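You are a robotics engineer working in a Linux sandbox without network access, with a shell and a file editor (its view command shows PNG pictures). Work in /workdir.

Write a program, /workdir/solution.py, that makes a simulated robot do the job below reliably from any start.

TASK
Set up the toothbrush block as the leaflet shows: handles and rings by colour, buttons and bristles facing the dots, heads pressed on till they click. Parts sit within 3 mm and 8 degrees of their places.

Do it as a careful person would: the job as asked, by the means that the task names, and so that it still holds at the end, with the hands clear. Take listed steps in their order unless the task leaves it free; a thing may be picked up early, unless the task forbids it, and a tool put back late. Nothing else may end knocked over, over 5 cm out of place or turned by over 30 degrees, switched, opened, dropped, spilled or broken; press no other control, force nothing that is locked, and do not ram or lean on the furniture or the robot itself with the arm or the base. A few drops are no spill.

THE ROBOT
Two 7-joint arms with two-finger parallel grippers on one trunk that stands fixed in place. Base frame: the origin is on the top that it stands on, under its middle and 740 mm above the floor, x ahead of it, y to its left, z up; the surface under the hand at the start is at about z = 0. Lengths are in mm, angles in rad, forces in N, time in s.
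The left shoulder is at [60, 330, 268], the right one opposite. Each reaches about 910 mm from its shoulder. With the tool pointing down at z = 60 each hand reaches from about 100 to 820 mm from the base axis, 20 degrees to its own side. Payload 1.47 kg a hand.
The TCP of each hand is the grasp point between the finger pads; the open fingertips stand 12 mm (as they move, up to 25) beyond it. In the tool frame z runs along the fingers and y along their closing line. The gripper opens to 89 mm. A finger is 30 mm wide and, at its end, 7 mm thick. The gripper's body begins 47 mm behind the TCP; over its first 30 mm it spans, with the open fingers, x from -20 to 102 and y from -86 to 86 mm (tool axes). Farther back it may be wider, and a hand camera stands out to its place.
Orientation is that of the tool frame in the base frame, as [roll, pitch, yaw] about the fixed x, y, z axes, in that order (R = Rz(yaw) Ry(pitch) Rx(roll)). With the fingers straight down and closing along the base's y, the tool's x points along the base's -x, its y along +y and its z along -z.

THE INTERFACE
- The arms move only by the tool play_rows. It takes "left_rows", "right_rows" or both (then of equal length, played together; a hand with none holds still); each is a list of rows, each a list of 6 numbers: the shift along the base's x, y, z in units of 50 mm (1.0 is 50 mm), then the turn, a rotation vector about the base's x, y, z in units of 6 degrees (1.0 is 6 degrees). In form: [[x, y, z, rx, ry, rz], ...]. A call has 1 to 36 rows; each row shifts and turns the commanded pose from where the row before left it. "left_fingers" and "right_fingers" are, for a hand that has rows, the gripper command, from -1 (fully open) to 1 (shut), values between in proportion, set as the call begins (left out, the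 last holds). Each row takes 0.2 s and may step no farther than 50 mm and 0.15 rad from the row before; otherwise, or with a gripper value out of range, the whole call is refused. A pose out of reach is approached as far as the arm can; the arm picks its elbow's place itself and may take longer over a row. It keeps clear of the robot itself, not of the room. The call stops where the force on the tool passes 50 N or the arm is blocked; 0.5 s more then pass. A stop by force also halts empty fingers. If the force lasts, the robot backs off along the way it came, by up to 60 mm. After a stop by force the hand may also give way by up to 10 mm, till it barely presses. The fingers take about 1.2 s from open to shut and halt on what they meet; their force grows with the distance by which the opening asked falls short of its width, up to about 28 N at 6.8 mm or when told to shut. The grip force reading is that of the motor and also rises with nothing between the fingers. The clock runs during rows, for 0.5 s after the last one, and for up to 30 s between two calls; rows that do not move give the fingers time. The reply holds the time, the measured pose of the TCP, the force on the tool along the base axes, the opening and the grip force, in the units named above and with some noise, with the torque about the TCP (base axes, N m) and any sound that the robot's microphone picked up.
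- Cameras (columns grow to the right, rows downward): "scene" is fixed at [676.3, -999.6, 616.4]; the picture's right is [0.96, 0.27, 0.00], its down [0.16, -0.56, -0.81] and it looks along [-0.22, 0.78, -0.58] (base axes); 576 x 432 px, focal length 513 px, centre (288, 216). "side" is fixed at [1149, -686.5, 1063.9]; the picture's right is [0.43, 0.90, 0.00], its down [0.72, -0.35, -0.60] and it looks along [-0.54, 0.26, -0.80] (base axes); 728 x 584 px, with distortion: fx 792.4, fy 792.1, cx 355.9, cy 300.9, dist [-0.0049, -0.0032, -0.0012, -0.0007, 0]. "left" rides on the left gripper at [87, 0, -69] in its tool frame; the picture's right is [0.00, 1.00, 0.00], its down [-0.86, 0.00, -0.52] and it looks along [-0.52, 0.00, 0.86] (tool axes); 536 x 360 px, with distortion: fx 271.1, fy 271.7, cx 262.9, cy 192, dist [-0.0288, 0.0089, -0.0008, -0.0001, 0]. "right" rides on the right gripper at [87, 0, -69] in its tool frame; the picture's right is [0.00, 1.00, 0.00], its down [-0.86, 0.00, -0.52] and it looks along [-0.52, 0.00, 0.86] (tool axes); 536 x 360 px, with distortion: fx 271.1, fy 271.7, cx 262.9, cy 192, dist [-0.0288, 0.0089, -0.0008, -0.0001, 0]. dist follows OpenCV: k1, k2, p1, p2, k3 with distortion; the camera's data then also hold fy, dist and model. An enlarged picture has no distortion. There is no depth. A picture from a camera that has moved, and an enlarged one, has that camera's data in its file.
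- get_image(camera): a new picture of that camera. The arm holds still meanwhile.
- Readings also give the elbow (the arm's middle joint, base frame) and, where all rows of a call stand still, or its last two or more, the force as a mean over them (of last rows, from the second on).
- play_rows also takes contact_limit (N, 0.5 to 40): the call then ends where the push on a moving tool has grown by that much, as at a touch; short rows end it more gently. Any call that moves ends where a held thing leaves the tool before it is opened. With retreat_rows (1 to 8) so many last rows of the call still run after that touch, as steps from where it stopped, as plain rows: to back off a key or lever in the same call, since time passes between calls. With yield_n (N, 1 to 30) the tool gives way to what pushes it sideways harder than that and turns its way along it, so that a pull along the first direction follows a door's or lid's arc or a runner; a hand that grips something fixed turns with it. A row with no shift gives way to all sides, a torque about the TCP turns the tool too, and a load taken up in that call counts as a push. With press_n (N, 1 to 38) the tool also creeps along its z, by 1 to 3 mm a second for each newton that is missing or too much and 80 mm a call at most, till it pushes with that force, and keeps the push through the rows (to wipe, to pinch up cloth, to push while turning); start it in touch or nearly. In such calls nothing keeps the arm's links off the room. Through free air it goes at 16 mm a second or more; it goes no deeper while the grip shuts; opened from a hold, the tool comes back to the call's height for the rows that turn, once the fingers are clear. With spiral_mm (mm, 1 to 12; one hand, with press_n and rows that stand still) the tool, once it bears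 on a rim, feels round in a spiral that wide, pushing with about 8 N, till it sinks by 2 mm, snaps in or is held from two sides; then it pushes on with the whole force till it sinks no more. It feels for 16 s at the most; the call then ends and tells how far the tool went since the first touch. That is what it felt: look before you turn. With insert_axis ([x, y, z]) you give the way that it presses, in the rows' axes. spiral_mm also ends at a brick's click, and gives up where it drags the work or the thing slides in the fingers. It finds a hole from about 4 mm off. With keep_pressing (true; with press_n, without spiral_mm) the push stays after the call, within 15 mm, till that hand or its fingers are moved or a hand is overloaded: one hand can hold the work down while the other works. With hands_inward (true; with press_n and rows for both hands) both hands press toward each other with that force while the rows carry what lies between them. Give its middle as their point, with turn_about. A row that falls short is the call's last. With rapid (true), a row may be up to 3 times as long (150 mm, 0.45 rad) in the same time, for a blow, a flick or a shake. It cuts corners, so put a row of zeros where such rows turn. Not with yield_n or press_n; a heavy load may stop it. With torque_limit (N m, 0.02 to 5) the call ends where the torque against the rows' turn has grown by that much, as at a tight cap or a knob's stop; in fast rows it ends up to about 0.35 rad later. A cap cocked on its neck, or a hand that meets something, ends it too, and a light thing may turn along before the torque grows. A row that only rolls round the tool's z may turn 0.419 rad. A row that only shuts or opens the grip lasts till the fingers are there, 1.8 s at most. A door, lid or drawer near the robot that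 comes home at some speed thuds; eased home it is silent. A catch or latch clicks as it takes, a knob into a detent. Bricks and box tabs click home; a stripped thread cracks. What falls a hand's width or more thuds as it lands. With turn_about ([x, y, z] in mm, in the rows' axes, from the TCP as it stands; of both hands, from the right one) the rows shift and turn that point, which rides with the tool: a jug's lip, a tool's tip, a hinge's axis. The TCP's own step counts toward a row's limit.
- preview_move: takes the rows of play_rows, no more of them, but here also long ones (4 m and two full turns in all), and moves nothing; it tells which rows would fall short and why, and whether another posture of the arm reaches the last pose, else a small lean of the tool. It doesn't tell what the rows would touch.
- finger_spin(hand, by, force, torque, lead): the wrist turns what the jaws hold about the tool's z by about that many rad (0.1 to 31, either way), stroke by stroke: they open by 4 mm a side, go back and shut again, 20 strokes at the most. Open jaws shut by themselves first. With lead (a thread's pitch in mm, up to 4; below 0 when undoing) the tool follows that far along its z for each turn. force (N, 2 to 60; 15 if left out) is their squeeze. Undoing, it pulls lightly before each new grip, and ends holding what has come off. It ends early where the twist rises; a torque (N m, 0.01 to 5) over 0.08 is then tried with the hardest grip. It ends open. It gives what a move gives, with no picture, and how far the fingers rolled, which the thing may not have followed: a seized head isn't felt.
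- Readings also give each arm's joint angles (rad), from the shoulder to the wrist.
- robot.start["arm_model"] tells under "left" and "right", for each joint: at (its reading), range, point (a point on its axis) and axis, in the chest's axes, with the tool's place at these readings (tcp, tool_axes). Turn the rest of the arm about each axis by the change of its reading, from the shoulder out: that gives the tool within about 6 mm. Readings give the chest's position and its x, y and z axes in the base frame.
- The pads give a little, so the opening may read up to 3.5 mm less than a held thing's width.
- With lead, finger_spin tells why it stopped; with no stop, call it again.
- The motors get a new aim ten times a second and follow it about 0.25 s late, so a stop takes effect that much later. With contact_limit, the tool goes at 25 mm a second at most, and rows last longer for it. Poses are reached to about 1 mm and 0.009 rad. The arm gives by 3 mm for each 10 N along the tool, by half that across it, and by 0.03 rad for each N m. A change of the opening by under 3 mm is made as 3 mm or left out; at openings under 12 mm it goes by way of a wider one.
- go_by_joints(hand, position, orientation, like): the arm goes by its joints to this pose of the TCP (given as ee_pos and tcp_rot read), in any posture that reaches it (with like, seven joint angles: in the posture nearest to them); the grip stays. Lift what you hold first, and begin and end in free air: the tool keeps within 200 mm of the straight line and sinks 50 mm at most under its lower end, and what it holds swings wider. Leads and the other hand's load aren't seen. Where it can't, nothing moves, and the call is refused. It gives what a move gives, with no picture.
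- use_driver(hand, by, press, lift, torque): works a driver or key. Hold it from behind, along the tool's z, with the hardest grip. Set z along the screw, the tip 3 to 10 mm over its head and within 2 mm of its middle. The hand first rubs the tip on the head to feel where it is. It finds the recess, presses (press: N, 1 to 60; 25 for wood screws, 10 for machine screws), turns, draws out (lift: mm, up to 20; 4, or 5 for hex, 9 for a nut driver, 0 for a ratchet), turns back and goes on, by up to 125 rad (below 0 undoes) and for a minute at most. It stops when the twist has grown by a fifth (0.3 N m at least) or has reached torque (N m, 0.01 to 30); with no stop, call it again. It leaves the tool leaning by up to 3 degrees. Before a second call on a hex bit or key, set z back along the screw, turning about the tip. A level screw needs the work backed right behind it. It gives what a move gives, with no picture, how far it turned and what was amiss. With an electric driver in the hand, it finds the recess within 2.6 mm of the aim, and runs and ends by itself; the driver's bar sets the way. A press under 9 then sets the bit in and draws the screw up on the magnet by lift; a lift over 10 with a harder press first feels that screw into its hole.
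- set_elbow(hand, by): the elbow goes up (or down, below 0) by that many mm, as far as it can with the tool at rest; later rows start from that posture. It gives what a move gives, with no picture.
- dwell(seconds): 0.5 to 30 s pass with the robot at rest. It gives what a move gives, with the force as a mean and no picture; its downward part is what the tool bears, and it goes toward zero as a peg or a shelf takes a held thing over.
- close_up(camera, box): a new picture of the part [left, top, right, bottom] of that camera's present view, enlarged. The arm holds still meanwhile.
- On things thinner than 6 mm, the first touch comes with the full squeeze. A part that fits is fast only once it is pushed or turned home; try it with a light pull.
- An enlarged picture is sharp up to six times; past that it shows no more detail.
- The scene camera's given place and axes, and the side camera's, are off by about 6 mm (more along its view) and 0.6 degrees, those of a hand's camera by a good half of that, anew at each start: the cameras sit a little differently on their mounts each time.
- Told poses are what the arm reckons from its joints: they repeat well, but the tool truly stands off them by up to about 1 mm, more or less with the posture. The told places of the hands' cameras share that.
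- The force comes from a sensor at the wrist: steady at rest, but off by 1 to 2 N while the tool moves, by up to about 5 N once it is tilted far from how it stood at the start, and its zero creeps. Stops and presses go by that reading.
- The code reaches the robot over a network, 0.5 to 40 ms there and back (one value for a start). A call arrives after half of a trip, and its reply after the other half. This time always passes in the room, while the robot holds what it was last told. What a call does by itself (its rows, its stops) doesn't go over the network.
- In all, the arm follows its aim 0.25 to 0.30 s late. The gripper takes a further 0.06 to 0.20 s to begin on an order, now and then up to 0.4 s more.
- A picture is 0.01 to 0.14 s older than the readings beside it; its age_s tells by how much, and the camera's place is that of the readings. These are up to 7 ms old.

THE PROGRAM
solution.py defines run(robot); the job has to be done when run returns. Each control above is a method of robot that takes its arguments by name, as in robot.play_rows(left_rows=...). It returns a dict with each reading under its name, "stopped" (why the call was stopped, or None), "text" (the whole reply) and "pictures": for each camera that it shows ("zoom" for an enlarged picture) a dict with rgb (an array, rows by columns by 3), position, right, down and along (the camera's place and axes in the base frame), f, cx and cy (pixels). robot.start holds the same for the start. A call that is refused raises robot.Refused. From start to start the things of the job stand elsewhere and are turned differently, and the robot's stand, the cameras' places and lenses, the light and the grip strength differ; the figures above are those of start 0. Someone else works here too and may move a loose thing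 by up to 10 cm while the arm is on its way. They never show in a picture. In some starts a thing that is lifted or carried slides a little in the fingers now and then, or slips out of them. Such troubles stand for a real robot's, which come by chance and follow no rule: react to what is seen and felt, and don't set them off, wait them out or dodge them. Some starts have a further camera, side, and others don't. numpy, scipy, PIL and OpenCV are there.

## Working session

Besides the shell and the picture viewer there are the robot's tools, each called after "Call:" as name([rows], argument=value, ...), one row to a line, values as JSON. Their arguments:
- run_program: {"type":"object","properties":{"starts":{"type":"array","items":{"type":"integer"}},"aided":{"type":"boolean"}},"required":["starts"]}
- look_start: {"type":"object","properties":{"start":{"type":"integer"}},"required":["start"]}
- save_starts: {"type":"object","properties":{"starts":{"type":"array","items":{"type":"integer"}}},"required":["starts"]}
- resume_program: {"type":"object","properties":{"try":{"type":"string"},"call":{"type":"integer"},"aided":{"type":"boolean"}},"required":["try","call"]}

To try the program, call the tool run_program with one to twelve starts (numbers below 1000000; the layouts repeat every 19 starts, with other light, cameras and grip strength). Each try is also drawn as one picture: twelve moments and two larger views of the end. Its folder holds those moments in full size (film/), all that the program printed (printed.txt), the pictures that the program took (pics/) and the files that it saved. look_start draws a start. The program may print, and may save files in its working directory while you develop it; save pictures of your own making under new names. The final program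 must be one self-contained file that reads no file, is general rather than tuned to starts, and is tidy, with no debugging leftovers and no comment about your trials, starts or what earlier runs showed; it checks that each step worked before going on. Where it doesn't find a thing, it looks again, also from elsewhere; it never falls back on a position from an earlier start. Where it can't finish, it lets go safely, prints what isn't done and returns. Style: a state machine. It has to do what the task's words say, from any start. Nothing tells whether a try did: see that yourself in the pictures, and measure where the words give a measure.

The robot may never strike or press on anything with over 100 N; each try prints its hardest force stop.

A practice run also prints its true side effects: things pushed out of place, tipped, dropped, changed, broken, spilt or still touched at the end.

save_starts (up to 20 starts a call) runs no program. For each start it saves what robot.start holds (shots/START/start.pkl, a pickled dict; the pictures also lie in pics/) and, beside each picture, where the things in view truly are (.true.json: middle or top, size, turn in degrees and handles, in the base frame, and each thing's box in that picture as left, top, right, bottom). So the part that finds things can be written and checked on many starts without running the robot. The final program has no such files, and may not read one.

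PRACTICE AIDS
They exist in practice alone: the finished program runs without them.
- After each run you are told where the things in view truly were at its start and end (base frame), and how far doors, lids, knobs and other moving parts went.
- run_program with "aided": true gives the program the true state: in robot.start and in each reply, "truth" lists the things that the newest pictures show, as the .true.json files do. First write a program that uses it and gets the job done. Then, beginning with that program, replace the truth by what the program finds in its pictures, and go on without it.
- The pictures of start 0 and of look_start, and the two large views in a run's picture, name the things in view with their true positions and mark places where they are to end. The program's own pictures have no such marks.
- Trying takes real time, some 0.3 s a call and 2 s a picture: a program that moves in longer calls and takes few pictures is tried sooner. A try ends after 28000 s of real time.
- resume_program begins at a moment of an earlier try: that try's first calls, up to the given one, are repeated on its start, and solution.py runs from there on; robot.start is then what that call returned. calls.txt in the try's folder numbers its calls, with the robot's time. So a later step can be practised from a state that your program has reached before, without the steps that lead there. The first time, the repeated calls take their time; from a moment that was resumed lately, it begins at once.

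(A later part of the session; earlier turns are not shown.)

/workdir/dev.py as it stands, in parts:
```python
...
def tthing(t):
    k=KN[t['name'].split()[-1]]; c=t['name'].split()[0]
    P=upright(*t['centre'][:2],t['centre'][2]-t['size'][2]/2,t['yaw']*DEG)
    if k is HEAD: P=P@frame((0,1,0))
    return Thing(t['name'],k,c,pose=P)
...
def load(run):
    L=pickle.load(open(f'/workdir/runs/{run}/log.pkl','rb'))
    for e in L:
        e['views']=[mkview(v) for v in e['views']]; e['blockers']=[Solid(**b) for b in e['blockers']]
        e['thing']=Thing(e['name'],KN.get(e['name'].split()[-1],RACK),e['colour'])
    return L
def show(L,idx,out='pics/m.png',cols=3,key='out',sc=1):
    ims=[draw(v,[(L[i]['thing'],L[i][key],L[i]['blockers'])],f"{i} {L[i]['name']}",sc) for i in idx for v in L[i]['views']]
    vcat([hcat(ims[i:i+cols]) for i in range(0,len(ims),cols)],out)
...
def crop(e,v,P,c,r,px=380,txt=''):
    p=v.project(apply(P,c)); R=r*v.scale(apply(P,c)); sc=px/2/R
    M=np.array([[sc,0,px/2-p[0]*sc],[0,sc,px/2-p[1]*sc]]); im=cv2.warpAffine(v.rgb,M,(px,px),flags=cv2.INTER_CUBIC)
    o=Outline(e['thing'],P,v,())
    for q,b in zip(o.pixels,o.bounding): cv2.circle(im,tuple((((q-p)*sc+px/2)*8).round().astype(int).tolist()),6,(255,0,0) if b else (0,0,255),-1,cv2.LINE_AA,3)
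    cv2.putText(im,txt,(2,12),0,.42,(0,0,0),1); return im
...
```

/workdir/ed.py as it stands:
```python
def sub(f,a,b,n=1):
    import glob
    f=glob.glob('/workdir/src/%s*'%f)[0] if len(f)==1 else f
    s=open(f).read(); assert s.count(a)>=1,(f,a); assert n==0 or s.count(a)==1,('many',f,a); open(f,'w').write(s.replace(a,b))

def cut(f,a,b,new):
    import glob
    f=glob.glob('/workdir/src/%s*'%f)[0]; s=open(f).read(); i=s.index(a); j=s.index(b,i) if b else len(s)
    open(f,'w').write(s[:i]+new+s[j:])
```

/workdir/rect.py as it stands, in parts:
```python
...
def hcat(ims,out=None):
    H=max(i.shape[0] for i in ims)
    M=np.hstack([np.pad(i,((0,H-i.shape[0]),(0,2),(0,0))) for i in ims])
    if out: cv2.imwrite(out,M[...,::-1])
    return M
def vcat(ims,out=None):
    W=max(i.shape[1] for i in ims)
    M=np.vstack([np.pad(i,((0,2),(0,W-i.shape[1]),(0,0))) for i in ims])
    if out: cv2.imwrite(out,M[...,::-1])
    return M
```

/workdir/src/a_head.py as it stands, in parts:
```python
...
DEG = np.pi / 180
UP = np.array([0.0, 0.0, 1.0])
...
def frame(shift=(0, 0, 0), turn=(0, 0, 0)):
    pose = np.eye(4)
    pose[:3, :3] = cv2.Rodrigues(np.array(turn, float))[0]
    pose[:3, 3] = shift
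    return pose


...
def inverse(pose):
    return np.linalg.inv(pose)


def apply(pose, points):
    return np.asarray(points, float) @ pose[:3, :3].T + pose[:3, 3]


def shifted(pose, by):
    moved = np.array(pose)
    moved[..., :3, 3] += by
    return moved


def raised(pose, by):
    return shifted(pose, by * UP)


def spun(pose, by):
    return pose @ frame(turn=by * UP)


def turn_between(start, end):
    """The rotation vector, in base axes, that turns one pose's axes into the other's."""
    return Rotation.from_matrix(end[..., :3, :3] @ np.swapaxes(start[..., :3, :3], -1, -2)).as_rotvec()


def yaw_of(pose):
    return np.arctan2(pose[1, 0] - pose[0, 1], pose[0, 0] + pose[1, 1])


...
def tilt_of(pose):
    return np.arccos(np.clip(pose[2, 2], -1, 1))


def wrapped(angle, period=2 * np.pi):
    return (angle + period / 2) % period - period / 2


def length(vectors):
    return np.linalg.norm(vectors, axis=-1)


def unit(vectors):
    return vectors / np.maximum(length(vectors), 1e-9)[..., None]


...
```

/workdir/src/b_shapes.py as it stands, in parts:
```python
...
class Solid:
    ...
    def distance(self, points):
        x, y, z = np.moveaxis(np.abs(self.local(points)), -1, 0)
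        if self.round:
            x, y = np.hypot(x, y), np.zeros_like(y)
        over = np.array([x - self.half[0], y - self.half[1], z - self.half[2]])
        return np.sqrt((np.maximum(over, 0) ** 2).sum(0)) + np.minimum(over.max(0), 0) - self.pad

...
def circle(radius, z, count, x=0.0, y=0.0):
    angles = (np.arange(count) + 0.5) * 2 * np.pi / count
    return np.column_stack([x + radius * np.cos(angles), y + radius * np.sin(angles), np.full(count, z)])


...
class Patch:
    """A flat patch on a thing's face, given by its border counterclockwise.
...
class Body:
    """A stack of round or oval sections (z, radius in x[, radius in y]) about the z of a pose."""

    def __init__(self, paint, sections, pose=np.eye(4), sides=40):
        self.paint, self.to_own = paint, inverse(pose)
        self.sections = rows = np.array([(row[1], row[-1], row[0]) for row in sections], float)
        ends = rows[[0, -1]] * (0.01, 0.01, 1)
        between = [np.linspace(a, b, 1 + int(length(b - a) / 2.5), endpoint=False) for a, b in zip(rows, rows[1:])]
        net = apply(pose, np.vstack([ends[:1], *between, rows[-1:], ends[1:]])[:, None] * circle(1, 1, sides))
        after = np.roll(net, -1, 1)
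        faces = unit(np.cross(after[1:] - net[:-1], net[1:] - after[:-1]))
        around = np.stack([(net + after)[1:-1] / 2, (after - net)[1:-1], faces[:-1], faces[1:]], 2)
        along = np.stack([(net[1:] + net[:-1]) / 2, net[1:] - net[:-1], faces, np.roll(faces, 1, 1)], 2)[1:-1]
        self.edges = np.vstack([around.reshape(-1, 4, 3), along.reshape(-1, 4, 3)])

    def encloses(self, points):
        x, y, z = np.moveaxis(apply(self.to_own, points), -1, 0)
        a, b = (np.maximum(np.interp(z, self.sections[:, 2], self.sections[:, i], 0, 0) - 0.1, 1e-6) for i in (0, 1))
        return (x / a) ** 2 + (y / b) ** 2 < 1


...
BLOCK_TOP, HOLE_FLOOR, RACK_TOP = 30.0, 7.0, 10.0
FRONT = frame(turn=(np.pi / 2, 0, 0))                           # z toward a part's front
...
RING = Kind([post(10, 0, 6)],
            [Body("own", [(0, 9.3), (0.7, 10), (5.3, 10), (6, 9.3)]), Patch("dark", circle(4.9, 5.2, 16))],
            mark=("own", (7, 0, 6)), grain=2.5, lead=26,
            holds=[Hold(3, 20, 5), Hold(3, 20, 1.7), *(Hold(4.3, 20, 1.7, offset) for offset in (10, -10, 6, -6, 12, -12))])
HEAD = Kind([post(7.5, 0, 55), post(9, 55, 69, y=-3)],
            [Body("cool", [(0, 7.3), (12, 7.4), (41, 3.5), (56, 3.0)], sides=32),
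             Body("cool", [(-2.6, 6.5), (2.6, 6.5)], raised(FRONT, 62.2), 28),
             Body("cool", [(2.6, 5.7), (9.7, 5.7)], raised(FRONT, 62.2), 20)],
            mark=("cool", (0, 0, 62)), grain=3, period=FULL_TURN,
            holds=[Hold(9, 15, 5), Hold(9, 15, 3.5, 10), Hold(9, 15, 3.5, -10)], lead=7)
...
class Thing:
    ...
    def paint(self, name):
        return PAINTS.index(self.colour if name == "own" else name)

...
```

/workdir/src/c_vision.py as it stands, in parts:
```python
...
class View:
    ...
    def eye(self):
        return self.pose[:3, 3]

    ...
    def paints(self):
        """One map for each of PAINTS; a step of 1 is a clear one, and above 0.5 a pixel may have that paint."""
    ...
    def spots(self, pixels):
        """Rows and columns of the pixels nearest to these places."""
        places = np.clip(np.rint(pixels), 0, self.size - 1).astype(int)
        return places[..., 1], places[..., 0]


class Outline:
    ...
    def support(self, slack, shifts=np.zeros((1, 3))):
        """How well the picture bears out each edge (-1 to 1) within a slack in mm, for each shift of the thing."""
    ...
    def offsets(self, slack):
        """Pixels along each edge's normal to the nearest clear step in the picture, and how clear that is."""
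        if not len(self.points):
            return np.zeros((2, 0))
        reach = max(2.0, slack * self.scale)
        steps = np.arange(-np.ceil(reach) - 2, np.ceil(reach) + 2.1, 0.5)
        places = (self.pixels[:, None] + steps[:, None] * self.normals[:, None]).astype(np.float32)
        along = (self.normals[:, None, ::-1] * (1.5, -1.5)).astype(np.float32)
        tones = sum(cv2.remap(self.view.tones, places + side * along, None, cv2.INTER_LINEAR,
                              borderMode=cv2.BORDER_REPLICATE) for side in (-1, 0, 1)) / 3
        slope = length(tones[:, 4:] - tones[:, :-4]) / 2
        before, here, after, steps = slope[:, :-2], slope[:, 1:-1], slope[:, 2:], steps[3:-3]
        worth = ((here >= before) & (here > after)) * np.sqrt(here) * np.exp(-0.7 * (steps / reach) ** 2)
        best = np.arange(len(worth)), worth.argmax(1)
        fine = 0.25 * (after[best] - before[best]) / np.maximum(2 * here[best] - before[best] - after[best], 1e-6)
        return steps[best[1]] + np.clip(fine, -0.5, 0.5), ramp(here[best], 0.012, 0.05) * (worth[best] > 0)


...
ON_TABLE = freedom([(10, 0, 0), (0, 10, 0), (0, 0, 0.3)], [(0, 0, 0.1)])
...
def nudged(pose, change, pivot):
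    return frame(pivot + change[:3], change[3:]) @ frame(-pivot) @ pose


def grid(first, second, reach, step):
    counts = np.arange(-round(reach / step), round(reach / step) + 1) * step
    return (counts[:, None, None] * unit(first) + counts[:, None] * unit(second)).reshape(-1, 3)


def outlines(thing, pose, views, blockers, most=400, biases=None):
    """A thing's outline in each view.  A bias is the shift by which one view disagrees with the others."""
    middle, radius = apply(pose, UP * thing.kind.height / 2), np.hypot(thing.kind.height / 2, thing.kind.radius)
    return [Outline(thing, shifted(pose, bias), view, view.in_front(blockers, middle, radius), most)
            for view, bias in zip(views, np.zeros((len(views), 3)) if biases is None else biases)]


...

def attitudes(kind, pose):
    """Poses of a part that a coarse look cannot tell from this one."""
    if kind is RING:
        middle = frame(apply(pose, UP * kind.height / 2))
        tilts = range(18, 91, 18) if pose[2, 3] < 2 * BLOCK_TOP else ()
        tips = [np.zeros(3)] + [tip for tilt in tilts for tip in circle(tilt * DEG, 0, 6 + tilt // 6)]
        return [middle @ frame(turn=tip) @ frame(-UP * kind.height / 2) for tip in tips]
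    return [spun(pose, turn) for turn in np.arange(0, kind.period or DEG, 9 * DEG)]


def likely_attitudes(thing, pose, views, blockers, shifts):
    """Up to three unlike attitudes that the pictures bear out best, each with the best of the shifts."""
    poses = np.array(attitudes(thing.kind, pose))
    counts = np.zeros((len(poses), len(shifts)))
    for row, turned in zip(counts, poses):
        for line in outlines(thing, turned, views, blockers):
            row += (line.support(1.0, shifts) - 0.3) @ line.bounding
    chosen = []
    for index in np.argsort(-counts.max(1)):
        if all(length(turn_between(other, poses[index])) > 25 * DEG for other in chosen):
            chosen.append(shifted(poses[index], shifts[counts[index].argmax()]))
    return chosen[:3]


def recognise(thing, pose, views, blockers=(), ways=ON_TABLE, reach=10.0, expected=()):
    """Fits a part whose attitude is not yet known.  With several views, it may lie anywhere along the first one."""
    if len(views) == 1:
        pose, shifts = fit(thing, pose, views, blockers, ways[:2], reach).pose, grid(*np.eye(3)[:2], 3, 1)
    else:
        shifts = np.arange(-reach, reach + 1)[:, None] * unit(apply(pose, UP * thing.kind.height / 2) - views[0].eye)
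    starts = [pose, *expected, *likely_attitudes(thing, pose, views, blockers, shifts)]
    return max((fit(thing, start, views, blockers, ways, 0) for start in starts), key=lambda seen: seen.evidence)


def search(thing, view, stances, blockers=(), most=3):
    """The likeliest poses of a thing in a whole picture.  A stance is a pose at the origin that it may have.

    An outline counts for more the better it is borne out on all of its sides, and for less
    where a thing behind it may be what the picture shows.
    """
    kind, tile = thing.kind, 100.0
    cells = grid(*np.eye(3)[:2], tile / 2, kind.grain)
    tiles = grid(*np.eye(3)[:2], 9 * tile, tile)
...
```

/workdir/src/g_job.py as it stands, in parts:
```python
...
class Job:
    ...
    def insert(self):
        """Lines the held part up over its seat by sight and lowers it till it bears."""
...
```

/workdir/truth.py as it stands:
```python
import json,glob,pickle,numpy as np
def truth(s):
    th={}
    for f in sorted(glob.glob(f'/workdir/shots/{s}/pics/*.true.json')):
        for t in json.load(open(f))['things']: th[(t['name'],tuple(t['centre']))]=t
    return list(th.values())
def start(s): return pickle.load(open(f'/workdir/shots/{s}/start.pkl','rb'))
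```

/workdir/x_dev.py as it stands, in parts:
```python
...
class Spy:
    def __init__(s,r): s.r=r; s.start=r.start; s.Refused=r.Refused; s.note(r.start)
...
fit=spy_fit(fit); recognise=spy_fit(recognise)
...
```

```bash
cd /workdir && grep -n "see_load .* head" runs/016_start14/printed.txt | cut -c1-150 | head -8; echo; grep -h "see_load" runs/01[3-6]_*/printed.txt | awk '{ if (match($0,/ d [-0-9.]+ [-0-9.]+ [-0-9.]+/)) {split(substr($0,RSTART+3,RLENGTH-3),a," "); if (a[1]^2+a[2]^2+a[3]^2>4) print}}' | cut -c1-130 | head -40
```

```text
234:  [141] #452 see_load teal head 2 p0.77 s0.84 sh0.64 d 0.8 1.2 -0.9 err -0.2 0.9 0.8 y-0.6 t0.2/0
236:  [143] #455 see_load teal head 2 p0.76 s0.84 sh0.64 d -0.1 -0.0 -0.1 err 0.0 1.0 -0.2 y-0.7 t0.1/0
250:  [149] #485 see_load teal head 2 p0.48 s0.78 sh0.64 d 0.4 -0.4 1.4 err 0.5 -0.3 -0.6 y-8.3 t0.1/0
252:  [151] #488 see_load teal head 2 p0.53 s0.82 sh0.64 d 0.2 -0.0 0.2 err 0.5 -0.5 0.1 y-8.3 t0.2/0
281:  [162] #543 see_load pink head 2 p0.35 s0.81 sh0.63 d -0.5 -1.5 -0.6 err -0.6 -1.4 -0.1 y3.4 t0.3/0
283:  [164] #546 see_load pink head 2 p0.51 s0.63 sh0.59 d -1.1 -3.8 -4.1 err -0.6 -4.9 -3.1 y3.5 t0.3/0
286:  [166] #552 see_load pink head 2 p0.46 s0.58 sh0.58 d -1.1 -0.3 0.0 err -2.2 -5.4 -3.2 y3.4 t0.3/0
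289:  [168] #560 see_load pink head 2 p0.42 s0.49 sh0.57 d -0.2 0.4 0.0 err -1.6 -4.7 -3.0 y3.4 t0.4/0

  [86] #238 see_load teal head 1 p0.48 s0.49 sh0.86 d -0.3 1.1 -17.9 err -0.3 0.4 -17.2 y1.7 t0.2/0
  [87] #238 see_load teal handle 1 p0.67 s0.50 sh0.05 d -4.0 -0.9 0.0 err -4.7 -1.4 0.0 y-0.1 t0.0/0
  [59] #165 see_load teal handle 1 p0.67 s1.00 sh0.05 d -2.0 1.0 0.0 err -1.9 1.2 0.0 y-0.0 t0.0/0
  [61] #173 see_load teal handle 1 p0.74 s0.96 sh0.35 d 2.1 -1.0 0.0 err 0.2 0.1 0.0 y-0.0 t0.0/0
  [93] #319 see_load teal head 1 p0.58 s0.57 sh0.41 d -0.3 -0.6 -6.2 err 1.7 -0.4 -7.3 y-0.0 t0.1/1
  [35] #105 see_load pink handle 2 p0.88 s0.90 sh0.83 d 0.8 0.3 -2.3 err 0.1 0.2 0.1 y3.0 t0.4/0
  [119] #463 see_load pink head 2 p0.60 s0.23 sh0.83 d -0.2 2.1 0.0 err -0.5 2.6 0.5 y121.8 t0.0/0
  [260] #886 see_load pink handle 1 p0.28 s0.20 sh0.61 d -3.9 -1.5 0.0 err -13.0 5.9 -56.0 y68.5 t0.0/13
  [90] #288 see_load teal ring 1 p0.61 s0.57 sh0.81 d 1.3 1.0 -1.8 err -1.6 3.7 1.4 y0.0 t0.2/19
  [95] #296 see_load teal handle 1 p0.85 s0.92 sh0.28 d 1.4 -1.5 0.0 err 0.9 -0.0 0.0 y0.1 t0.0/1
  [109] #353 see_load teal handle 1 p0.85 s0.91 sh0.47 d -1.9 2.4 0.0 err 0.7 0.3 0.0 y-0.9 t0.0/0
  [164] #546 see_load pink head 2 p0.51 s0.63 sh0.59 d -1.1 -3.8 -4.1 err -0.6 -4.9 -3.1 y3.5 t0.3/0
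  [254] #712 see_load pink head 2 p0.75 s0.41 sh0.94 d -2.4 2.3 0.0 err -1.3 0.5 -0.2 y-107.1 t89.9/87
  [317] #763 see_load pink handle 2 p0.64 s0.37 sh0.38 d -4.0 -0.6 0.0 err 0.0 3.6 -1.0 y-3.1 t0.0/5
  [69] #242 see_load teal head 2 p0.51 s0.52 sh0.82 d -0.3 -2.5 -15.5 err -2.2 -3.2 -13.9 y-97.1 t0.0/9
  [71] #245 see_load teal head 2 p0.56 s0.60 sh0.71 d -0.0 0.6 3.4 err -1.6 -2.0 -9.5 y-97.1 t0.2/9
  [111] #420 see_load teal head 2 p0.88 s0.71 sh0.98 d -2.3 -0.6 -0.2 err -1.2 0.5 1.6 y3.1 t89.5/90
  [121] #479 see_load teal head 2 p0.89 s0.75 sh0.93 d -0.5 2.0 -0.1 err 0.9 0.8 -0.3 y3.0 t89.6/90
```

```bash
cd /workdir && cat > t20.py <<'E'
from dev import *
L=load('016_start14'); show(L,[162,164],cols=2)
E
python3 t20.py
```

```text
(no output)
```

View /workdir/pics/m.png

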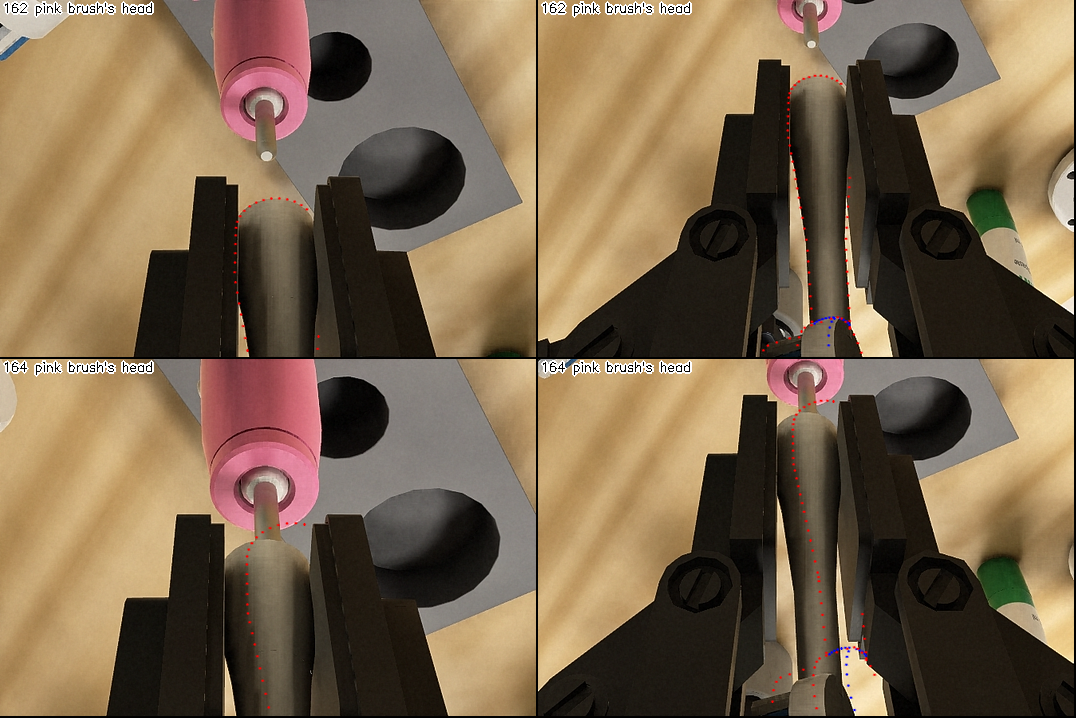

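```bash
cd /workdir && for r in runs/01[3-6]_*; do grep -H "measure .* ring 2" $r/printed.txt; done | awk '{split($NF,a,"[t/]"); d=a[2]-a[3]; if ((d>7||d<-7) && $(NF-4)<20 && $(NF-4)>-20) print}' | cut -c6-150; for r in runs/01[3-6]_*; do grep -H "measure .* ring 2" $r/printed.txt; done | wc -l
```

```text
014_start7/printed.txt:  [52] #166 measure pink ring 2 p0.89 s0.70 sh1.00 d 0.5 1.8 10.3 err -1.2 1.1 2.4 y-0.0 t71.0/55
014_start7/printed.txt:  [57] #199 measure pink ring 2 p1.00 s0.74 sh1.00 d -2.2 -0.7 -3.5 err -0.2 -0.7 0.4 y0.0 t14.6/0
016_start14/printed.txt:  [44] #134 measure teal ring 2 p0.96 s0.90 sh1.00 d 0.7 -0.3 0.3 err -0.4 0.5 0.3 y-0.0 t13.4/0
016_start14/printed.txt:  [79] #239 measure teal ring 2 p0.95 s0.90 sh1.00 d 0.2 -0.4 0.3 err -0.1 0.4 0.8 y0.0 t14.9/0
016_start14/printed.txt:  [87] #271 measure teal ring 2 p0.71 s0.68 sh0.90 d 1.6 -2.0 -0.5 err 1.0 -0.2 1.7 y-0.0 t19.0/0
016_start14/printed.txt:  [115] #374 measure pink ring 2 p0.88 s0.50 sh0.90 d 5.4 -13.6 10.9 err 0.0 0.5 0.7 y-0.0 t92.6/0
016_start15/printed.txt:  [46] #135 measure teal ring 2 p0.86 s0.52 sh0.70 d 0.6 5.0 5.2 err -4.3 -4.0 -4.7 y-0.0 t86.4/0
016_start15/printed.txt:  [59] #183 measure teal ring 2 p0.95 s0.69 sh0.88 d 1.8 -0.2 4.2 err -1.1 -0.6 -0.2 y0.0 t48.0/0
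91
```

```bash
cd /workdir && cat > t20.py <<'E'
from dev import *
ims=[]
for run,idx in (('014_start7',[52,57]),('016_start14',[44,115]),('016_start15',[46,59])):
    L=load(run)
    for i in idx:
        e=L[i]
        for v in e['views']: ims.append(crop(e,v,e['out'],UP*3,22,270,'%s %d'%(run,i)))
vcat([hcat(ims[i:i+4]) for i in range(0,len(ims),4)],'pics/m.png')
E
python3 t20.py
```

```text
(no output)
```

View /workdir/pics/m.png

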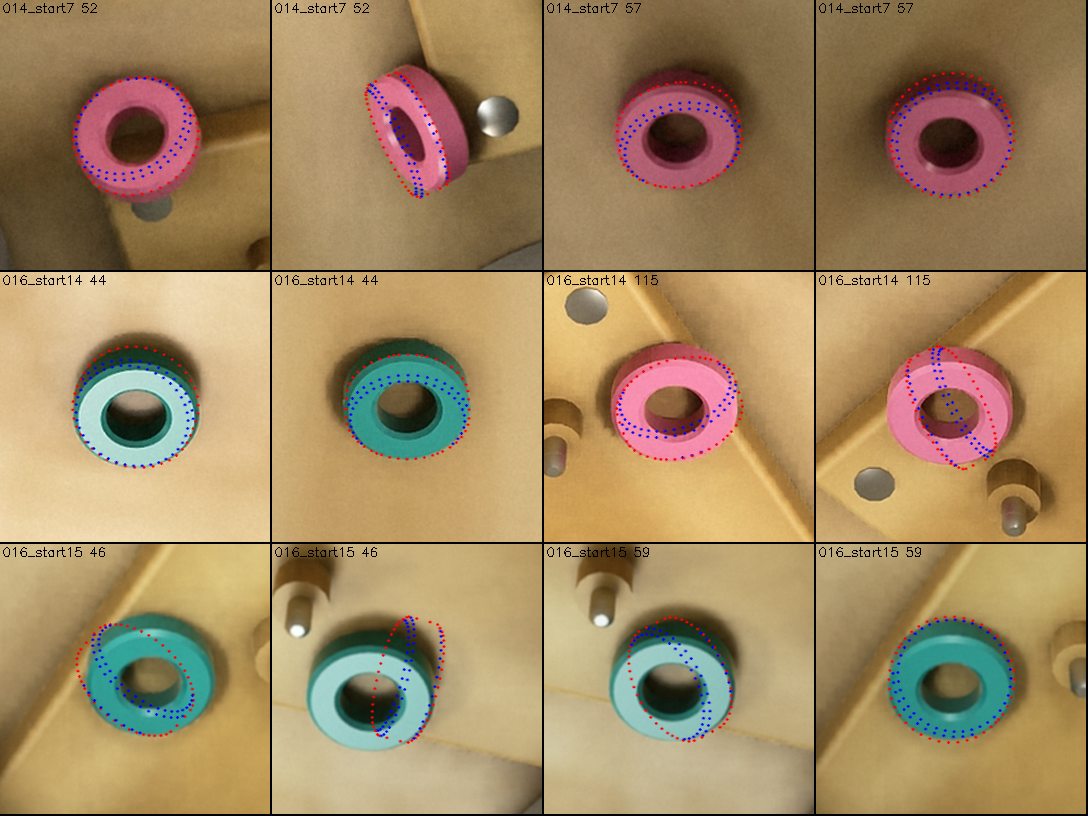

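```bash
cd /workdir && ls runs | tail -22 | tr '\n' ' '; cat > replay.py <<'E'
from dev import *
import multiprocessing as mp
RUNS=sorted(os.path.basename(r) for r in glob.glob('runs/01[4-9]_*')+glob.glob('runs/0[2-9]*'))
def errs(thing,pose,t):
    m=apply(pose,(0,-1.*(thing.kind is HEAD),thing.kind.height/2))-t['centre']
    tl=tilt_of(pose)/DEG; tt=t['tilt']
    if thing.kind is RING: tl,tt=min(tl,180-tl),min(tt,180-tt)
    return [length(m[:2]),m[2],wrapped(yaw_of(pose)-t['yaw']*DEG,thing.kind.period or 1e-9)/DEG*(tt<5),tl-tt]
def one(a):
    run,kinds=a; out=[]
    try: L=load(run)
    except Exception: return out
    for i,e in enumerate(L):
        if e['by']!='measure' or len(e['views'])!=1 or e['name'].split()[-1] not in kinds: continue
        j=i+1
        while j<len(L) and L[j]['by']=='measure' and len(L[j]['views'])>1: j+=1
        f=L[j-1]; t=f['truth']
        if j==i+1 or t is None or length(apply(e['pose'],UP*e['thing'].kind.height/2)-t['centre'])>20: continue
        pose=e['pose']; t0=time.time()
        for g in L[i:j]:
            s=recognise(g['thing'],pose,g['views'],g['blockers'],g['ways'],g['reach'],[e['pose']]); pose=s.pose
        out.append((e['name'].split()[-1],run,j-1,errs(e['thing'],pose,t),s.painted,s.sharp,t['tilt'],time.time()-t0))
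    return out
if __name__=='__main__':
    kinds=sys.argv[1].split(',')
    with mp.Pool(2) as p: R=sum(p.map(one,[(r,kinds) for r in RUNS],1),[])
    for k in kinds:
        r=[x for x in R if x[0]==k]; E=np.abs([x[3] for x in r])
        print(k,len(r),'med',np.median(E,0).round(1),'p90',np.percentile(E,90,0).round(1),'p',np.percentile([x[4] for x in r],[0,10]).round(2),'s',np.percentile([x[5] for x in r],[0,10]).round(2),'%.1fs'%np.mean([x[7] for x in r]))
        for x in [x for x,e in zip(r,E) if (e>(2,2,4,7)).any()][:12]: print('   ',x[1],x[2],np.round(x[3],1),'p%.2f s%.2f'%x[4:6],x[6])
E
OMP_NUM_THREADS=1 timeout 570 python3 replay.py ring,head
```

```text
008_start0 010_start0 010_start7 011_start1 011_start10 011_start12 011_start2 011_start23 011_start7 012_start0 013_start0 013_start3 013_start4 014_start0 014_start7 014_start9 016_start1 016_start11 016_start14 016_start15 016_start3 016_start9 ring 47 med [0.7 0.3 0.  2.4] p90 [ 1.3  0.7  0.  15.4] p [0.53 0.71] s [0.5 0.7] 1.1s
    014_start7 52 [ 1.6  2.4 -0.  16. ] p0.89 s0.70 55
    014_start7 57 [ 0.7  0.4  0.  14.6] p1.00 s0.74 0
    016_start14 44 [ 0.6  0.3 -0.  13.4] p0.96 s0.90 0
    016_start14 79 [ 0.4  0.8  0.  14.9] p0.95 s0.90 0
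    016_start14 87 [ 1.   1.7 -0.  19. ] p0.71 s0.68 0
    016_start14 115 [ 0.5  0.7 -0.  87.4] p0.88 s0.50 0
    016_start15 46 [ 5.9 -4.7 -0.  86.4] p0.86 s0.52 0
    016_start15 59 [ 1.2 -0.2  0.  48. ] p0.95 s0.69 0
head 65 med [0.6 0.3 0.1 0.5] p90 [1.2 0.9 1.8 0.7] p [0.36 0.51] s [0.29 0.67] 1.4s
    016_start14 146 [ 1.6 -0.7 -8.1  0.1] p0.67 s0.60 0
    016_start15 100 [ 23.  -11.7  -0.   -8. ] p0.61 s0.30 9
    016_start15 251 [ 2.3  0.3 -0.   2.9] p0.88 s0.51 91
    016_start3 100 [19.7 -1.7 -0.  -7.4] p0.43 s0.29 9
    016_start3 313 [8.1 2.7 2.  1.7] p0.55 s0.54 0
    016_start9 66 [ 4.5  2.7 -0.  -7.5] p0.57 s0.38 9
```

```bash
cd /workdir && cp -r src src_016 && python3 - <<'E'
from ed import *
sub('b','''    def __init__(self, paint, sections, pose=np.eye(4), sides=40):
        self.paint, self.to_own = paint, inverse(pose)''','''    def __init__(self, paint, sections, pose=np.eye(4), sides=40, bore=0.0):
        self.paint, self.to_own, self.bore = paint, inverse(pose), bore''')
sub('b','return (x / a) ** 2 + (y / b) ** 2 < 1','return ((x / a) ** 2 + (y / b) ** 2 < 1) & (np.hypot(x, y) >= self.bore)')
sub('b','''[Body("own", [(0, 9.3), (0.7, 10), (5.3, 10), (6, 9.3)]), Patch("dark", circle(4.9, 5.2, 16))],''',
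'''[Body("own", [(0, 9.3), (0.7, 10), (5.3, 10), (6, 9.3)], bore=6.2),
             Patch("plain", circle(4.9, 5.2, 24)), Patch("plain", circle(4.9, 0.8, 24)[::-1])],''')
E
OMP_NUM_THREADS=1 python3 replay.py ring
python3 - <<'E'
import sys; sys.path.insert(0,'/workdir')
from ed import *
sub('c','''        worth = ((here >= before) & (here > after)) * np.sqrt(here) * np.exp(-0.7 * (steps / reach) ** 2)
''','''        paint = self.view.paints[(*self.view.spots(places), self.paints[:, None])]
        fitting = 1 + 2 * self.bounding[:, None] * np.clip(paint[:, :-6] - paint[:, 6:], 0, 1)
        worth = ((here >= before) & (here > after)) * fitting * np.sqrt(here) * np.exp(-0.7 * (steps / reach) ** 2)
''')
E
OMP_NUM_THREADS=1 python3 replay.py ring,head
```

```text
ring 47 med [0.7 0.3 0.  2.3] p90 [1.5 1.  0.  3. ] p [0.51 0.59] s [0.38 0.66] 1.1s
    014_start7 42 [ 3.6 -2.  -0.  69.1] p0.84 s0.51 0
    014_start7 52 [ 1.6  2.5  0.  16.1] p0.79 s0.60 55
    016_start14 115 [ 1.8  1.1  0.  89.1] p0.87 s0.38 0
    016_start15 46 [ 5.9 -4.8  0.  86.5] p0.85 s0.49 0
    016_start15 59 [ 2.6 -2.1  0.   2.9] p0.67 s0.59 0
ring 47 med [0.6 0.3 0.  2.2] p90 [1.2 0.9 0.  2.7] p [0.51 0.61] s [0.49 0.63] 1.1s
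    014_start0 77 [ 0.5  0.6 -0.  20.4] p0.68 s0.58 0
    014_start7 52 [ 3.3 -3.3  0.  -2.7] p0.72 s0.56 55
    014_start7 57 [ 1.2  1.5  0.  87.6] p0.79 s0.59 0
    016_start14 115 [ 0.8 -0.1  0.  86.2] p0.85 s0.49 0
    016_start15 46 [ 5.8 -4.9 -0.  85.1] p0.85 s0.54 0
head 65 med [0.6 0.3 0.1 0.4] p90 [1.2 0.9 1.8 0.7] p [0.36 0.51] s [0.29 0.66] 1.5s
    016_start14 146 [ 1.6 -0.5 -8.4  0.2] p0.68 s0.60 0
    016_start15 100 [ 22.3 -12.7  -0.   -6.2] p0.64 s0.31 9
    016_start3 100 [19.7 -1.7 -0.  -7.5] p0.43 s0.29 9
    016_start3 313 [8.1 2.7 2.1 1.7] p0.55 s0.49 0
    016_start9 66 [ 1.1 -4.4 -0.  -7.2] p0.67 s0.37 9
```

```bash
cd /workdir && cat > t21.py <<'E'
from replay import *
for run,i in (('016_start14',114),('016_start15',45),('014_start7',56),('014_start7',51),('014_start0',76)):
    L=load(run); pose=L[i]['pose']; t=L[i+1]['truth']; th=L[i]['thing']
    print(run,'init',np.round(errs(th,pose,t),1))
    for g in L[i:i+2]:
        s=recognise(th,pose,g['views'],g['blockers'],g['ways'],g['reach'],[L[i]['pose']]); pose=s.pose
        T=fit(th,tthing(t).pose,g['views'],g['blockers'],g['ways'],0)
        print('  ',np.round(errs(th,pose,t),1),'%.2f %.2f %.1f'%(s.painted,s.sharp,s.evidence),'true %.2f %.2f %.1f'%(T.painted,T.sharp,T.evidence),np.round(errs(th,T.pose,t),1))
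E
python3 t21.py
```

```text
016_start14 init [  9.4 -10.   -0.    6.1]
   [  9.2 -10.   -0.   88.7] 1.00 0.85 19.0 true 0.65 0.86 50.0 [ 1.   0.  -0.   2.1]
   [ 0.8 -0.1  0.  86.2] 0.85 0.49 36.5 true 0.69 0.78 93.6 [ 0.8 -0.5 -0.   1.7]
016_start15 init [ 13. -10.   0.  89.]
   [ 10.1 -10.   -0.   89.7] 1.00 0.85 12.3 true 0.77 0.93 65.1 [1.3 0.  0.  1.6]
   [ 5.8 -4.9 -0.  85.1] 0.85 0.54 30.5 true 0.74 0.88 114.9 [ 0.6  0.8 -0.   2.3]
014_start7 init [ 1.1  3.8  0.  20.1]
   [ 1.8  3.8  0.  86.6] 0.87 0.58 44.3 true 0.65 0.94 55.4 [0.5 0.  0.  1.4]
   [ 1.2  1.5  0.  87.6] 0.79 0.59 61.1 true 0.66 0.94 113.9 [ 0.4 -0.3 -0.   1.8]
014_start7 init [ 6.9 -6.  -0.   4.6]
   [  4.5  -6.   -0.  -18.3] 0.86 0.59 33.5 true 0.79 0.61 39.5 [  0.6   0.   -0.  -53.3]
   [ 3.3 -3.3  0.  -2.7] 0.72 0.56 54.8 true 0.65 0.49 38.6 [  0.3   1.1  -0.  -44.9]
014_start0 init [ 6.8  7.   0.  85.9]
   [ 5.1  7.  -0.  72.4] 0.80 0.71 49.1 true 0.61 0.94 52.4 [0.8 0.  0.  1.7]
   [ 0.5  0.6 -0.  20.4] 0.68 0.58 59.7 true 0.59 0.95 106.3 [ 0.7  0.5 -0.   1.9]
```

```bash
cd /workdir && python3 - <<'E'
from ed import *
cut('c','def attitudes(kind, pose):','def search(','''def attitudes(kind, pose):
    """Poses of a part that a coarse look cannot tell from this one."""
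    middle = apply(pose, UP * kind.height / 2)
    if kind is RING:
        tips = [np.zeros(3)] + [tip for tilt in range(18, 91, 18) for tip in circle(tilt * DEG, 0, 6 + tilt // 6)]
        return [frame(middle, tip) @ frame(-UP * kind.height / 2) for tip in tips]
    spins = [spun(pose, turn) for turn in np.arange(0, kind.period or DEG, 9 * DEG)]
    tips = circle(9 * DEG, 0, 8) @ pose[:3, :3].T
    return spins + [nudged(pose, np.hstack([np.zeros(3), tip]), middle) for tip in tips]


def likely_attitudes(thing, pose, views, blockers, shifts, slack):
    """Up to three unlike attitudes that the pictures bear out best, each with the best of the shifts."""
    poses = np.array(attitudes(thing.kind, pose))
    counts = np.zeros((len(poses), len(shifts)))
    for row, turned in zip(counts, poses):
        for line in outlines(thing, turned, views, blockers):
            row += (line.support(slack, shifts) - 0.3) @ line.bounding
    chosen = []
    for index in np.argsort(-counts.max(1)):
        if all(length(turn_between(other, poses[index])) > 25 * DEG for other in chosen):
            chosen.append(shifted(poses[index], shifts[counts[index].argmax()]))
    return chosen[:3]


def recognise(thing, pose, views, blockers=(), ways=ON_TABLE, reach=10.0, expected=()):
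    """Fits a part whose attitude is not yet known.  With several views, it may lie anywhere along the first one."""
    middle, level = apply(pose, UP * thing.kind.height / 2), np.eye(3)[:2]
    blockers = [solid for solid in blockers if solid.distance(middle) > 0]
    wide = grid(*level, reach, 2)
    if len(views) > 1:
        wide = np.vstack([grid(*level, 2, 2) + way * unit(middle - views[0].eye) for way in np.arange(-reach, reach + 1, 2)])
    fits = [fit(thing, start, views, blockers, ways, 0) for start in (pose, *expected)]
    for shifts, slack in ((wide, 2.0), (grid(*level, 1, 1), 1.0)):
        starts = likely_attitudes(thing, pose, views, blockers, shifts, slack)
        fits += [fit(thing, start, views, blockers, ways, 0) for start in starts]
        best = max(fits, key=lambda seen: seen.evidence)
        pose = best.pose
    return best


''')
E
OMP_NUM_THREADS=1 timeout 575 python3 replay.py ring,head
```

```text
ring 47 med [0.6 0.4 0.  1.9] p90 [1.  0.8 0.  2.6] p [0.51 0.6 ] s [0.46 0.68] 3.8s
    014_start0 77 [ 0.4  0.7  0.  47. ] p0.74 s0.46 0
    016_start15 82 [ 0.3  2.2  0.  88.9] p0.89 s0.58 0
head 65 med [0.6 0.3 0.1 0.4] p90 [1.  0.8 1.8 0.7] p [0.36 0.51] s [0.3  0.72] 3.6s
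    016_start14 146 [  1.7  -0.5 -10.9   0.5] p0.67 s0.62 0
    016_start3 79 [0.2 0.3 4.1 0.5] p0.67 s0.79 0
    016_start3 100 [25.2 -6.8  0.  -7.2] p0.44 s0.30 9
    016_start3 313 [8.1 2.7 1.6 1.7] p0.55 s0.49 0
```

```bash
cd /workdir && python3 - <<'E'
from ed import *
sub('c','''        tips = [np.zeros(3)] + [tip for tilt in range(18, 91, 18) for tip''','''        tilts = range(18, 91, 18) if middle[2] < 2 * BLOCK_TOP else ()
        tips = [np.zeros(3)] + [tip for tilt in tilts for tip''')
E
cat > t21.py <<'E'
from replay import *
ims=[]
for run,i in (('016_start14',145),('016_start3',99),('016_start3',312)):
    L=load(run); pose=L[i]['pose']; t=L[i+1]['truth']; th=L[i]['thing']
    print(run,'init',np.round(errs(th,pose,t),1))
    for g in L[i:i+2]:
        s=recognise(th,pose,g['views'],g['blockers'],g['ways'],g['reach'],[L[i]['pose']]); pose=s.pose
        T=fit(th,tthing(t).pose,g['views'],g['blockers'],g['ways'],0)
        print('  ',np.round(errs(th,pose,t),1),'%.2f %.2f %.1f'%(s.painted,s.sharp,s.evidence),'true %.2f %.2f %.1f'%(T.painted,T.sharp,T.evidence),np.round(errs(th,T.pose,t),1), g['truth']['centre'],g['truth']['yaw'])
    for v in g['views']: ims.append(crop(g,v,pose,UP*35,38,300,'%s %d'%(run,i)))
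vcat([hcat(ims[0::2]),hcat(ims[1::2])],'pics/m.png')
E
python3 t21.py
```

```text
016_start14 init [ 1.5 -0.1 -0.7  0.1]
   [ 1.5 -0.1  0.3  0.3] 0.80 0.77 72.7 true 0.80 0.79 74.7 [ 1.5 -0.2  0.4  0.3] [416.0, -130.0, 193.0] -163.0
   [  1.7  -0.5 -10.9   0.5] 0.67 0.62 87.9 true 0.68 0.56 77.7 [ 1.4 -0.8 -2.3  0.7] [416.0, -130.0, 193.0] -163.0
016_start3 init [ 5.2 -1.1 -0.  -8.9]
   [19.  -1.1 -0.  -7.5] 0.66 0.42 20.8 true 0.36 0.36 -19.9 [ 0.5 -0.2  0.  -8.1] [336.0, 212.0, 194.0] -102.0
   [25.2 -6.8  0.  -7.2] 0.44 0.30 -36.3 true 0.41 0.28 -46.2 [ 0.6  0.5 -0.  -7.2] [336.0, 212.0, 194.0] -102.0
016_start3 init [  16.4    2.5 -175.5    0. ]
   [8.  2.5 2.1 1.7] 0.68 0.65 50.3 true 0.41 1.00 12.3 [ 0.3 -0.2  0.2  0.2] [356.0, 273.0, 179.0] -112.0
   [8.1 2.7 1.6 1.7] 0.55 0.49 25.8 true 0.41 1.00 26.8 [0.2 0.1 0.5 0.3] [356.0, 273.0, 179.0] -112.0
```

View /workdir/pics/m.png

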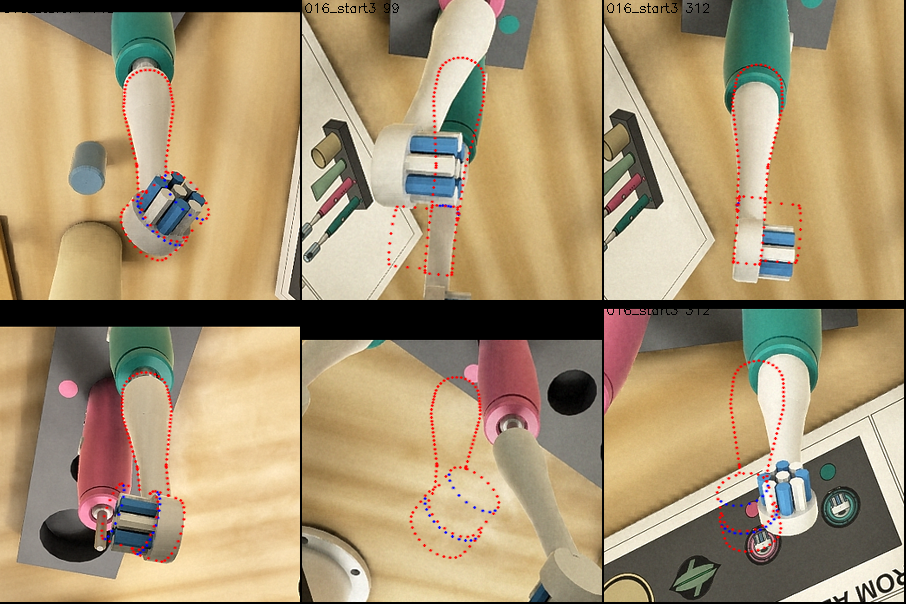

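```bash
cd /workdir && cat > t21.py <<'E'
from replay import *
ims=[]
for run,i in (('016_start11',81),('016_start11',91),('016_start3',79),('016_start14',146)):
    L=load(run); g=L[i]
    for v in g['views']:
        P=fit(g['thing'],tthing(g['truth']).pose,[v],g['blockers'],ON_TABLE[:2],3).pose
        ims.append(crop(g,v,P,np.array([0,-3,61]),12,260,'%s %d'%(run,i)))
vcat([hcat(ims[0::2]),hcat(ims[1::2])],'pics/m.png')
E
python3 t21.py
```

```text
(no output)
```

View /workdir/pics/m.png

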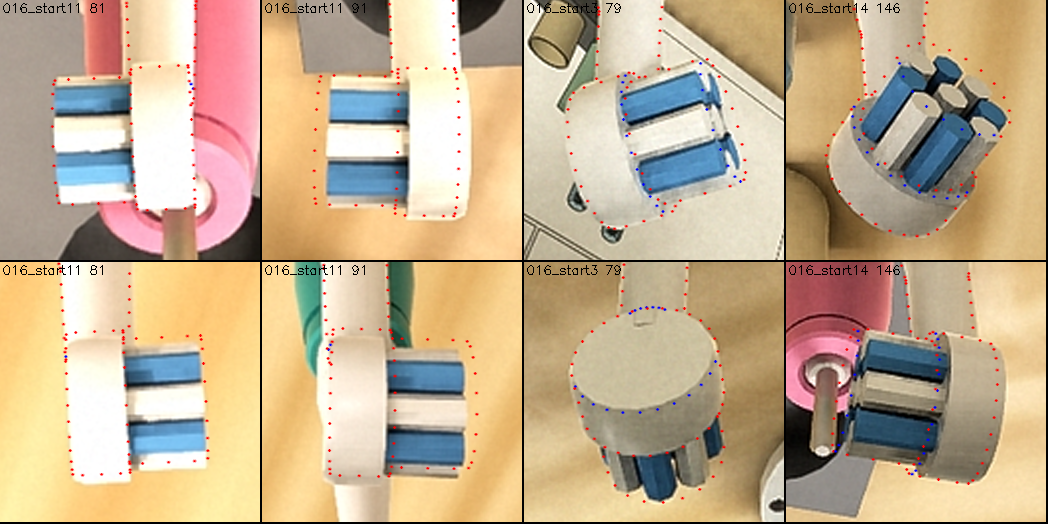

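```bash
cd /workdir && python3 - <<'E'
from ed import *
sub('b','''             Body("cool", [(2.6, 5.7), (9.7, 5.7)], raised(FRONT, 62.2), 20)],''',
'''             *(Body(paint, [(2.6, 1.4), (9.6, 1.4)], spun(raised(FRONT, 62.2), i * np.pi / 4) @ frame((4.25, 0, 0)), 6)
               for i, paint in enumerate(["cool", "blue"] * 4))],''')
E
OMP_NUM_THREADS=1 timeout 575 python3 replay.py head
```

```text
head 65 med [0.6 0.3 0.1 0.5] p90 [1.  0.8 1.  0.7] p [0.44 0.51] s [0.33 0.76] 5.5s
    016_start3 100 [ 2.9 -0.8  0.  -5.1] p0.45 s0.33 9
    016_start3 313 [  0.4  -0.1 -18.1   0.3] p0.56 s0.97 0
    016_start9 66 [ 7.9 -0.2  0.   0.4] p0.61 s0.41 9
```

```bash
cd /workdir && OMP_NUM_THREADS=1 timeout 578 python3 replay.py ring,handle,cover,tube,beaker
```

```text
ring 47 med [0.6 0.4 0.  1.9] p90 [0.9 0.8 0.  2.6] p [0.49 0.6 ] s [0.46 0.68] 2.7s
    014_start0 77 [ 0.4  0.7  0.  47. ] p0.74 s0.46 0
    016_start15 82 [ 0.3  2.2  0.  88.9] p0.89 s0.58 0
handle 44 med [0.5 0.3 0.5 0.2] p90 [1.  0.5 1.2 0.4] p [0.7  0.75] s [0.64 0.73] 7.9s
cover 11 med [0.6 0.5 0.  0.2] p90 [1.1 1.  0.  0.4] p [0.85 0.88] s [0.79 0.86] 0.7s
tube 4 med [0.7 0.7 0.4 0.3] p90 [0.9 1.1 0.6 0.5] p [0.46 0.47] s [0.49 0.51] 3.2s
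beaker 4 med [0.5 0.4 0.  0.1] p90 [0.6 0.5 0.  0.2] p [0.76 0.77] s [0.78 0.79] 1.1s
```

```bash
cd /workdir && cat > t21.py <<'E'
from replay import *
ims=[]
for a in sys.argv[1:]:
    run,i=a.split(':'); i=int(i)-1
    L=load(run); pose=L[i]['pose']; t=L[i+1]['truth']; th=L[i]['thing']
    print(run,'init',np.round(errs(th,pose,t),1))
    for g in L[i:i+2]:
        s=recognise(th,pose,g['views'],g['blockers'],g['ways'],g['reach'],[L[i]['pose']]); pose=s.pose
        T=fit(th,tthing(t).pose,g['views'],g['blockers'],g['ways'],0)
        print('  ',np.round(errs(th,pose,t),1),'%.2f %.2f %.1f'%(s.painted,s.sharp,s.evidence),'true %.2f %.2f %.1f'%(T.painted,T.sharp,T.evidence),np.round(errs(th,T.pose,t),1), g['truth']['centre'],g['truth']['yaw'])
    for v in g['views']: ims.append(crop(g,v,pose,UP*th.kind.height/2,max(th.kind.height*.55,22),280,'%s %d'%(run,i)))
vcat([hcat(ims[i:i+4]) for i in range(0,len(ims),4)],'pics/m.png')
E
python3 t21.py 014_start0:77 016_start15:82; grep -H "measure tube 2" runs/01[46]*/printed.txt | cut -c1-140
```

```text
014_start0 init [ 6.8  7.   0.  85.9]
   [ 5.1  7.   0.  72.3] 0.80 0.71 49.1 true 0.61 0.94 52.4 [0.8 0.  0.  1.7] [702.0, -530.0, 3.0] 138.0
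   [ 0.4  0.7  0.  47. ] 0.74 0.46 49.0 true 0.59 0.95 106.3 [ 0.7  0.5 -0.   1.9] [702.0, -530.0, 3.0] 138.0
016_start15 init [ 3.5 -0.   0.  87.7]
   [ 1.  -0.  -0.  58.6] 0.85 0.60 45.5 true 0.56 0.94 48.2 [1.4 0.  0.  2. ] [27.0, 109.0, 3.0] 75.0
   [ 0.3  2.2  0.  88.9] 0.89 0.58 72.7 true 0.64 0.93 108.1 [ 1.1  0.5 -0.   0.8] [27.0, 109.0, 3.0] 75.0
runs/014_start0/printed.txt:  [133] #472 measure tube 2 p0.85 s0.75 sh1.00 d -0.1 0.2 0.4 err -0.1 0.2 0.4 y-0.2 t0.1/0
runs/014_start0/printed.txt:  [141] #506 measure tube 2 p0.50 s0.60 sh0.86 d -0.4 0.1 -1.1 err -0.6 -0.5 0.1 y0.4 t0.1/0
runs/016_start11/printed.txt:  [124] #438 measure tube 2 p0.72 s0.60 sh1.00 d 0.1 -0.5 1.2 err -0.6 -0.2 1.1 y-0.5 t0.4/0
runs/016_start11/printed.txt:  [132] #473 measure tube 2 p0.47 s0.58 sh0.87 d 0.1 -0.4 -0.1 err -0.6 0.4 1.1 y0.3 t0.4/0
```

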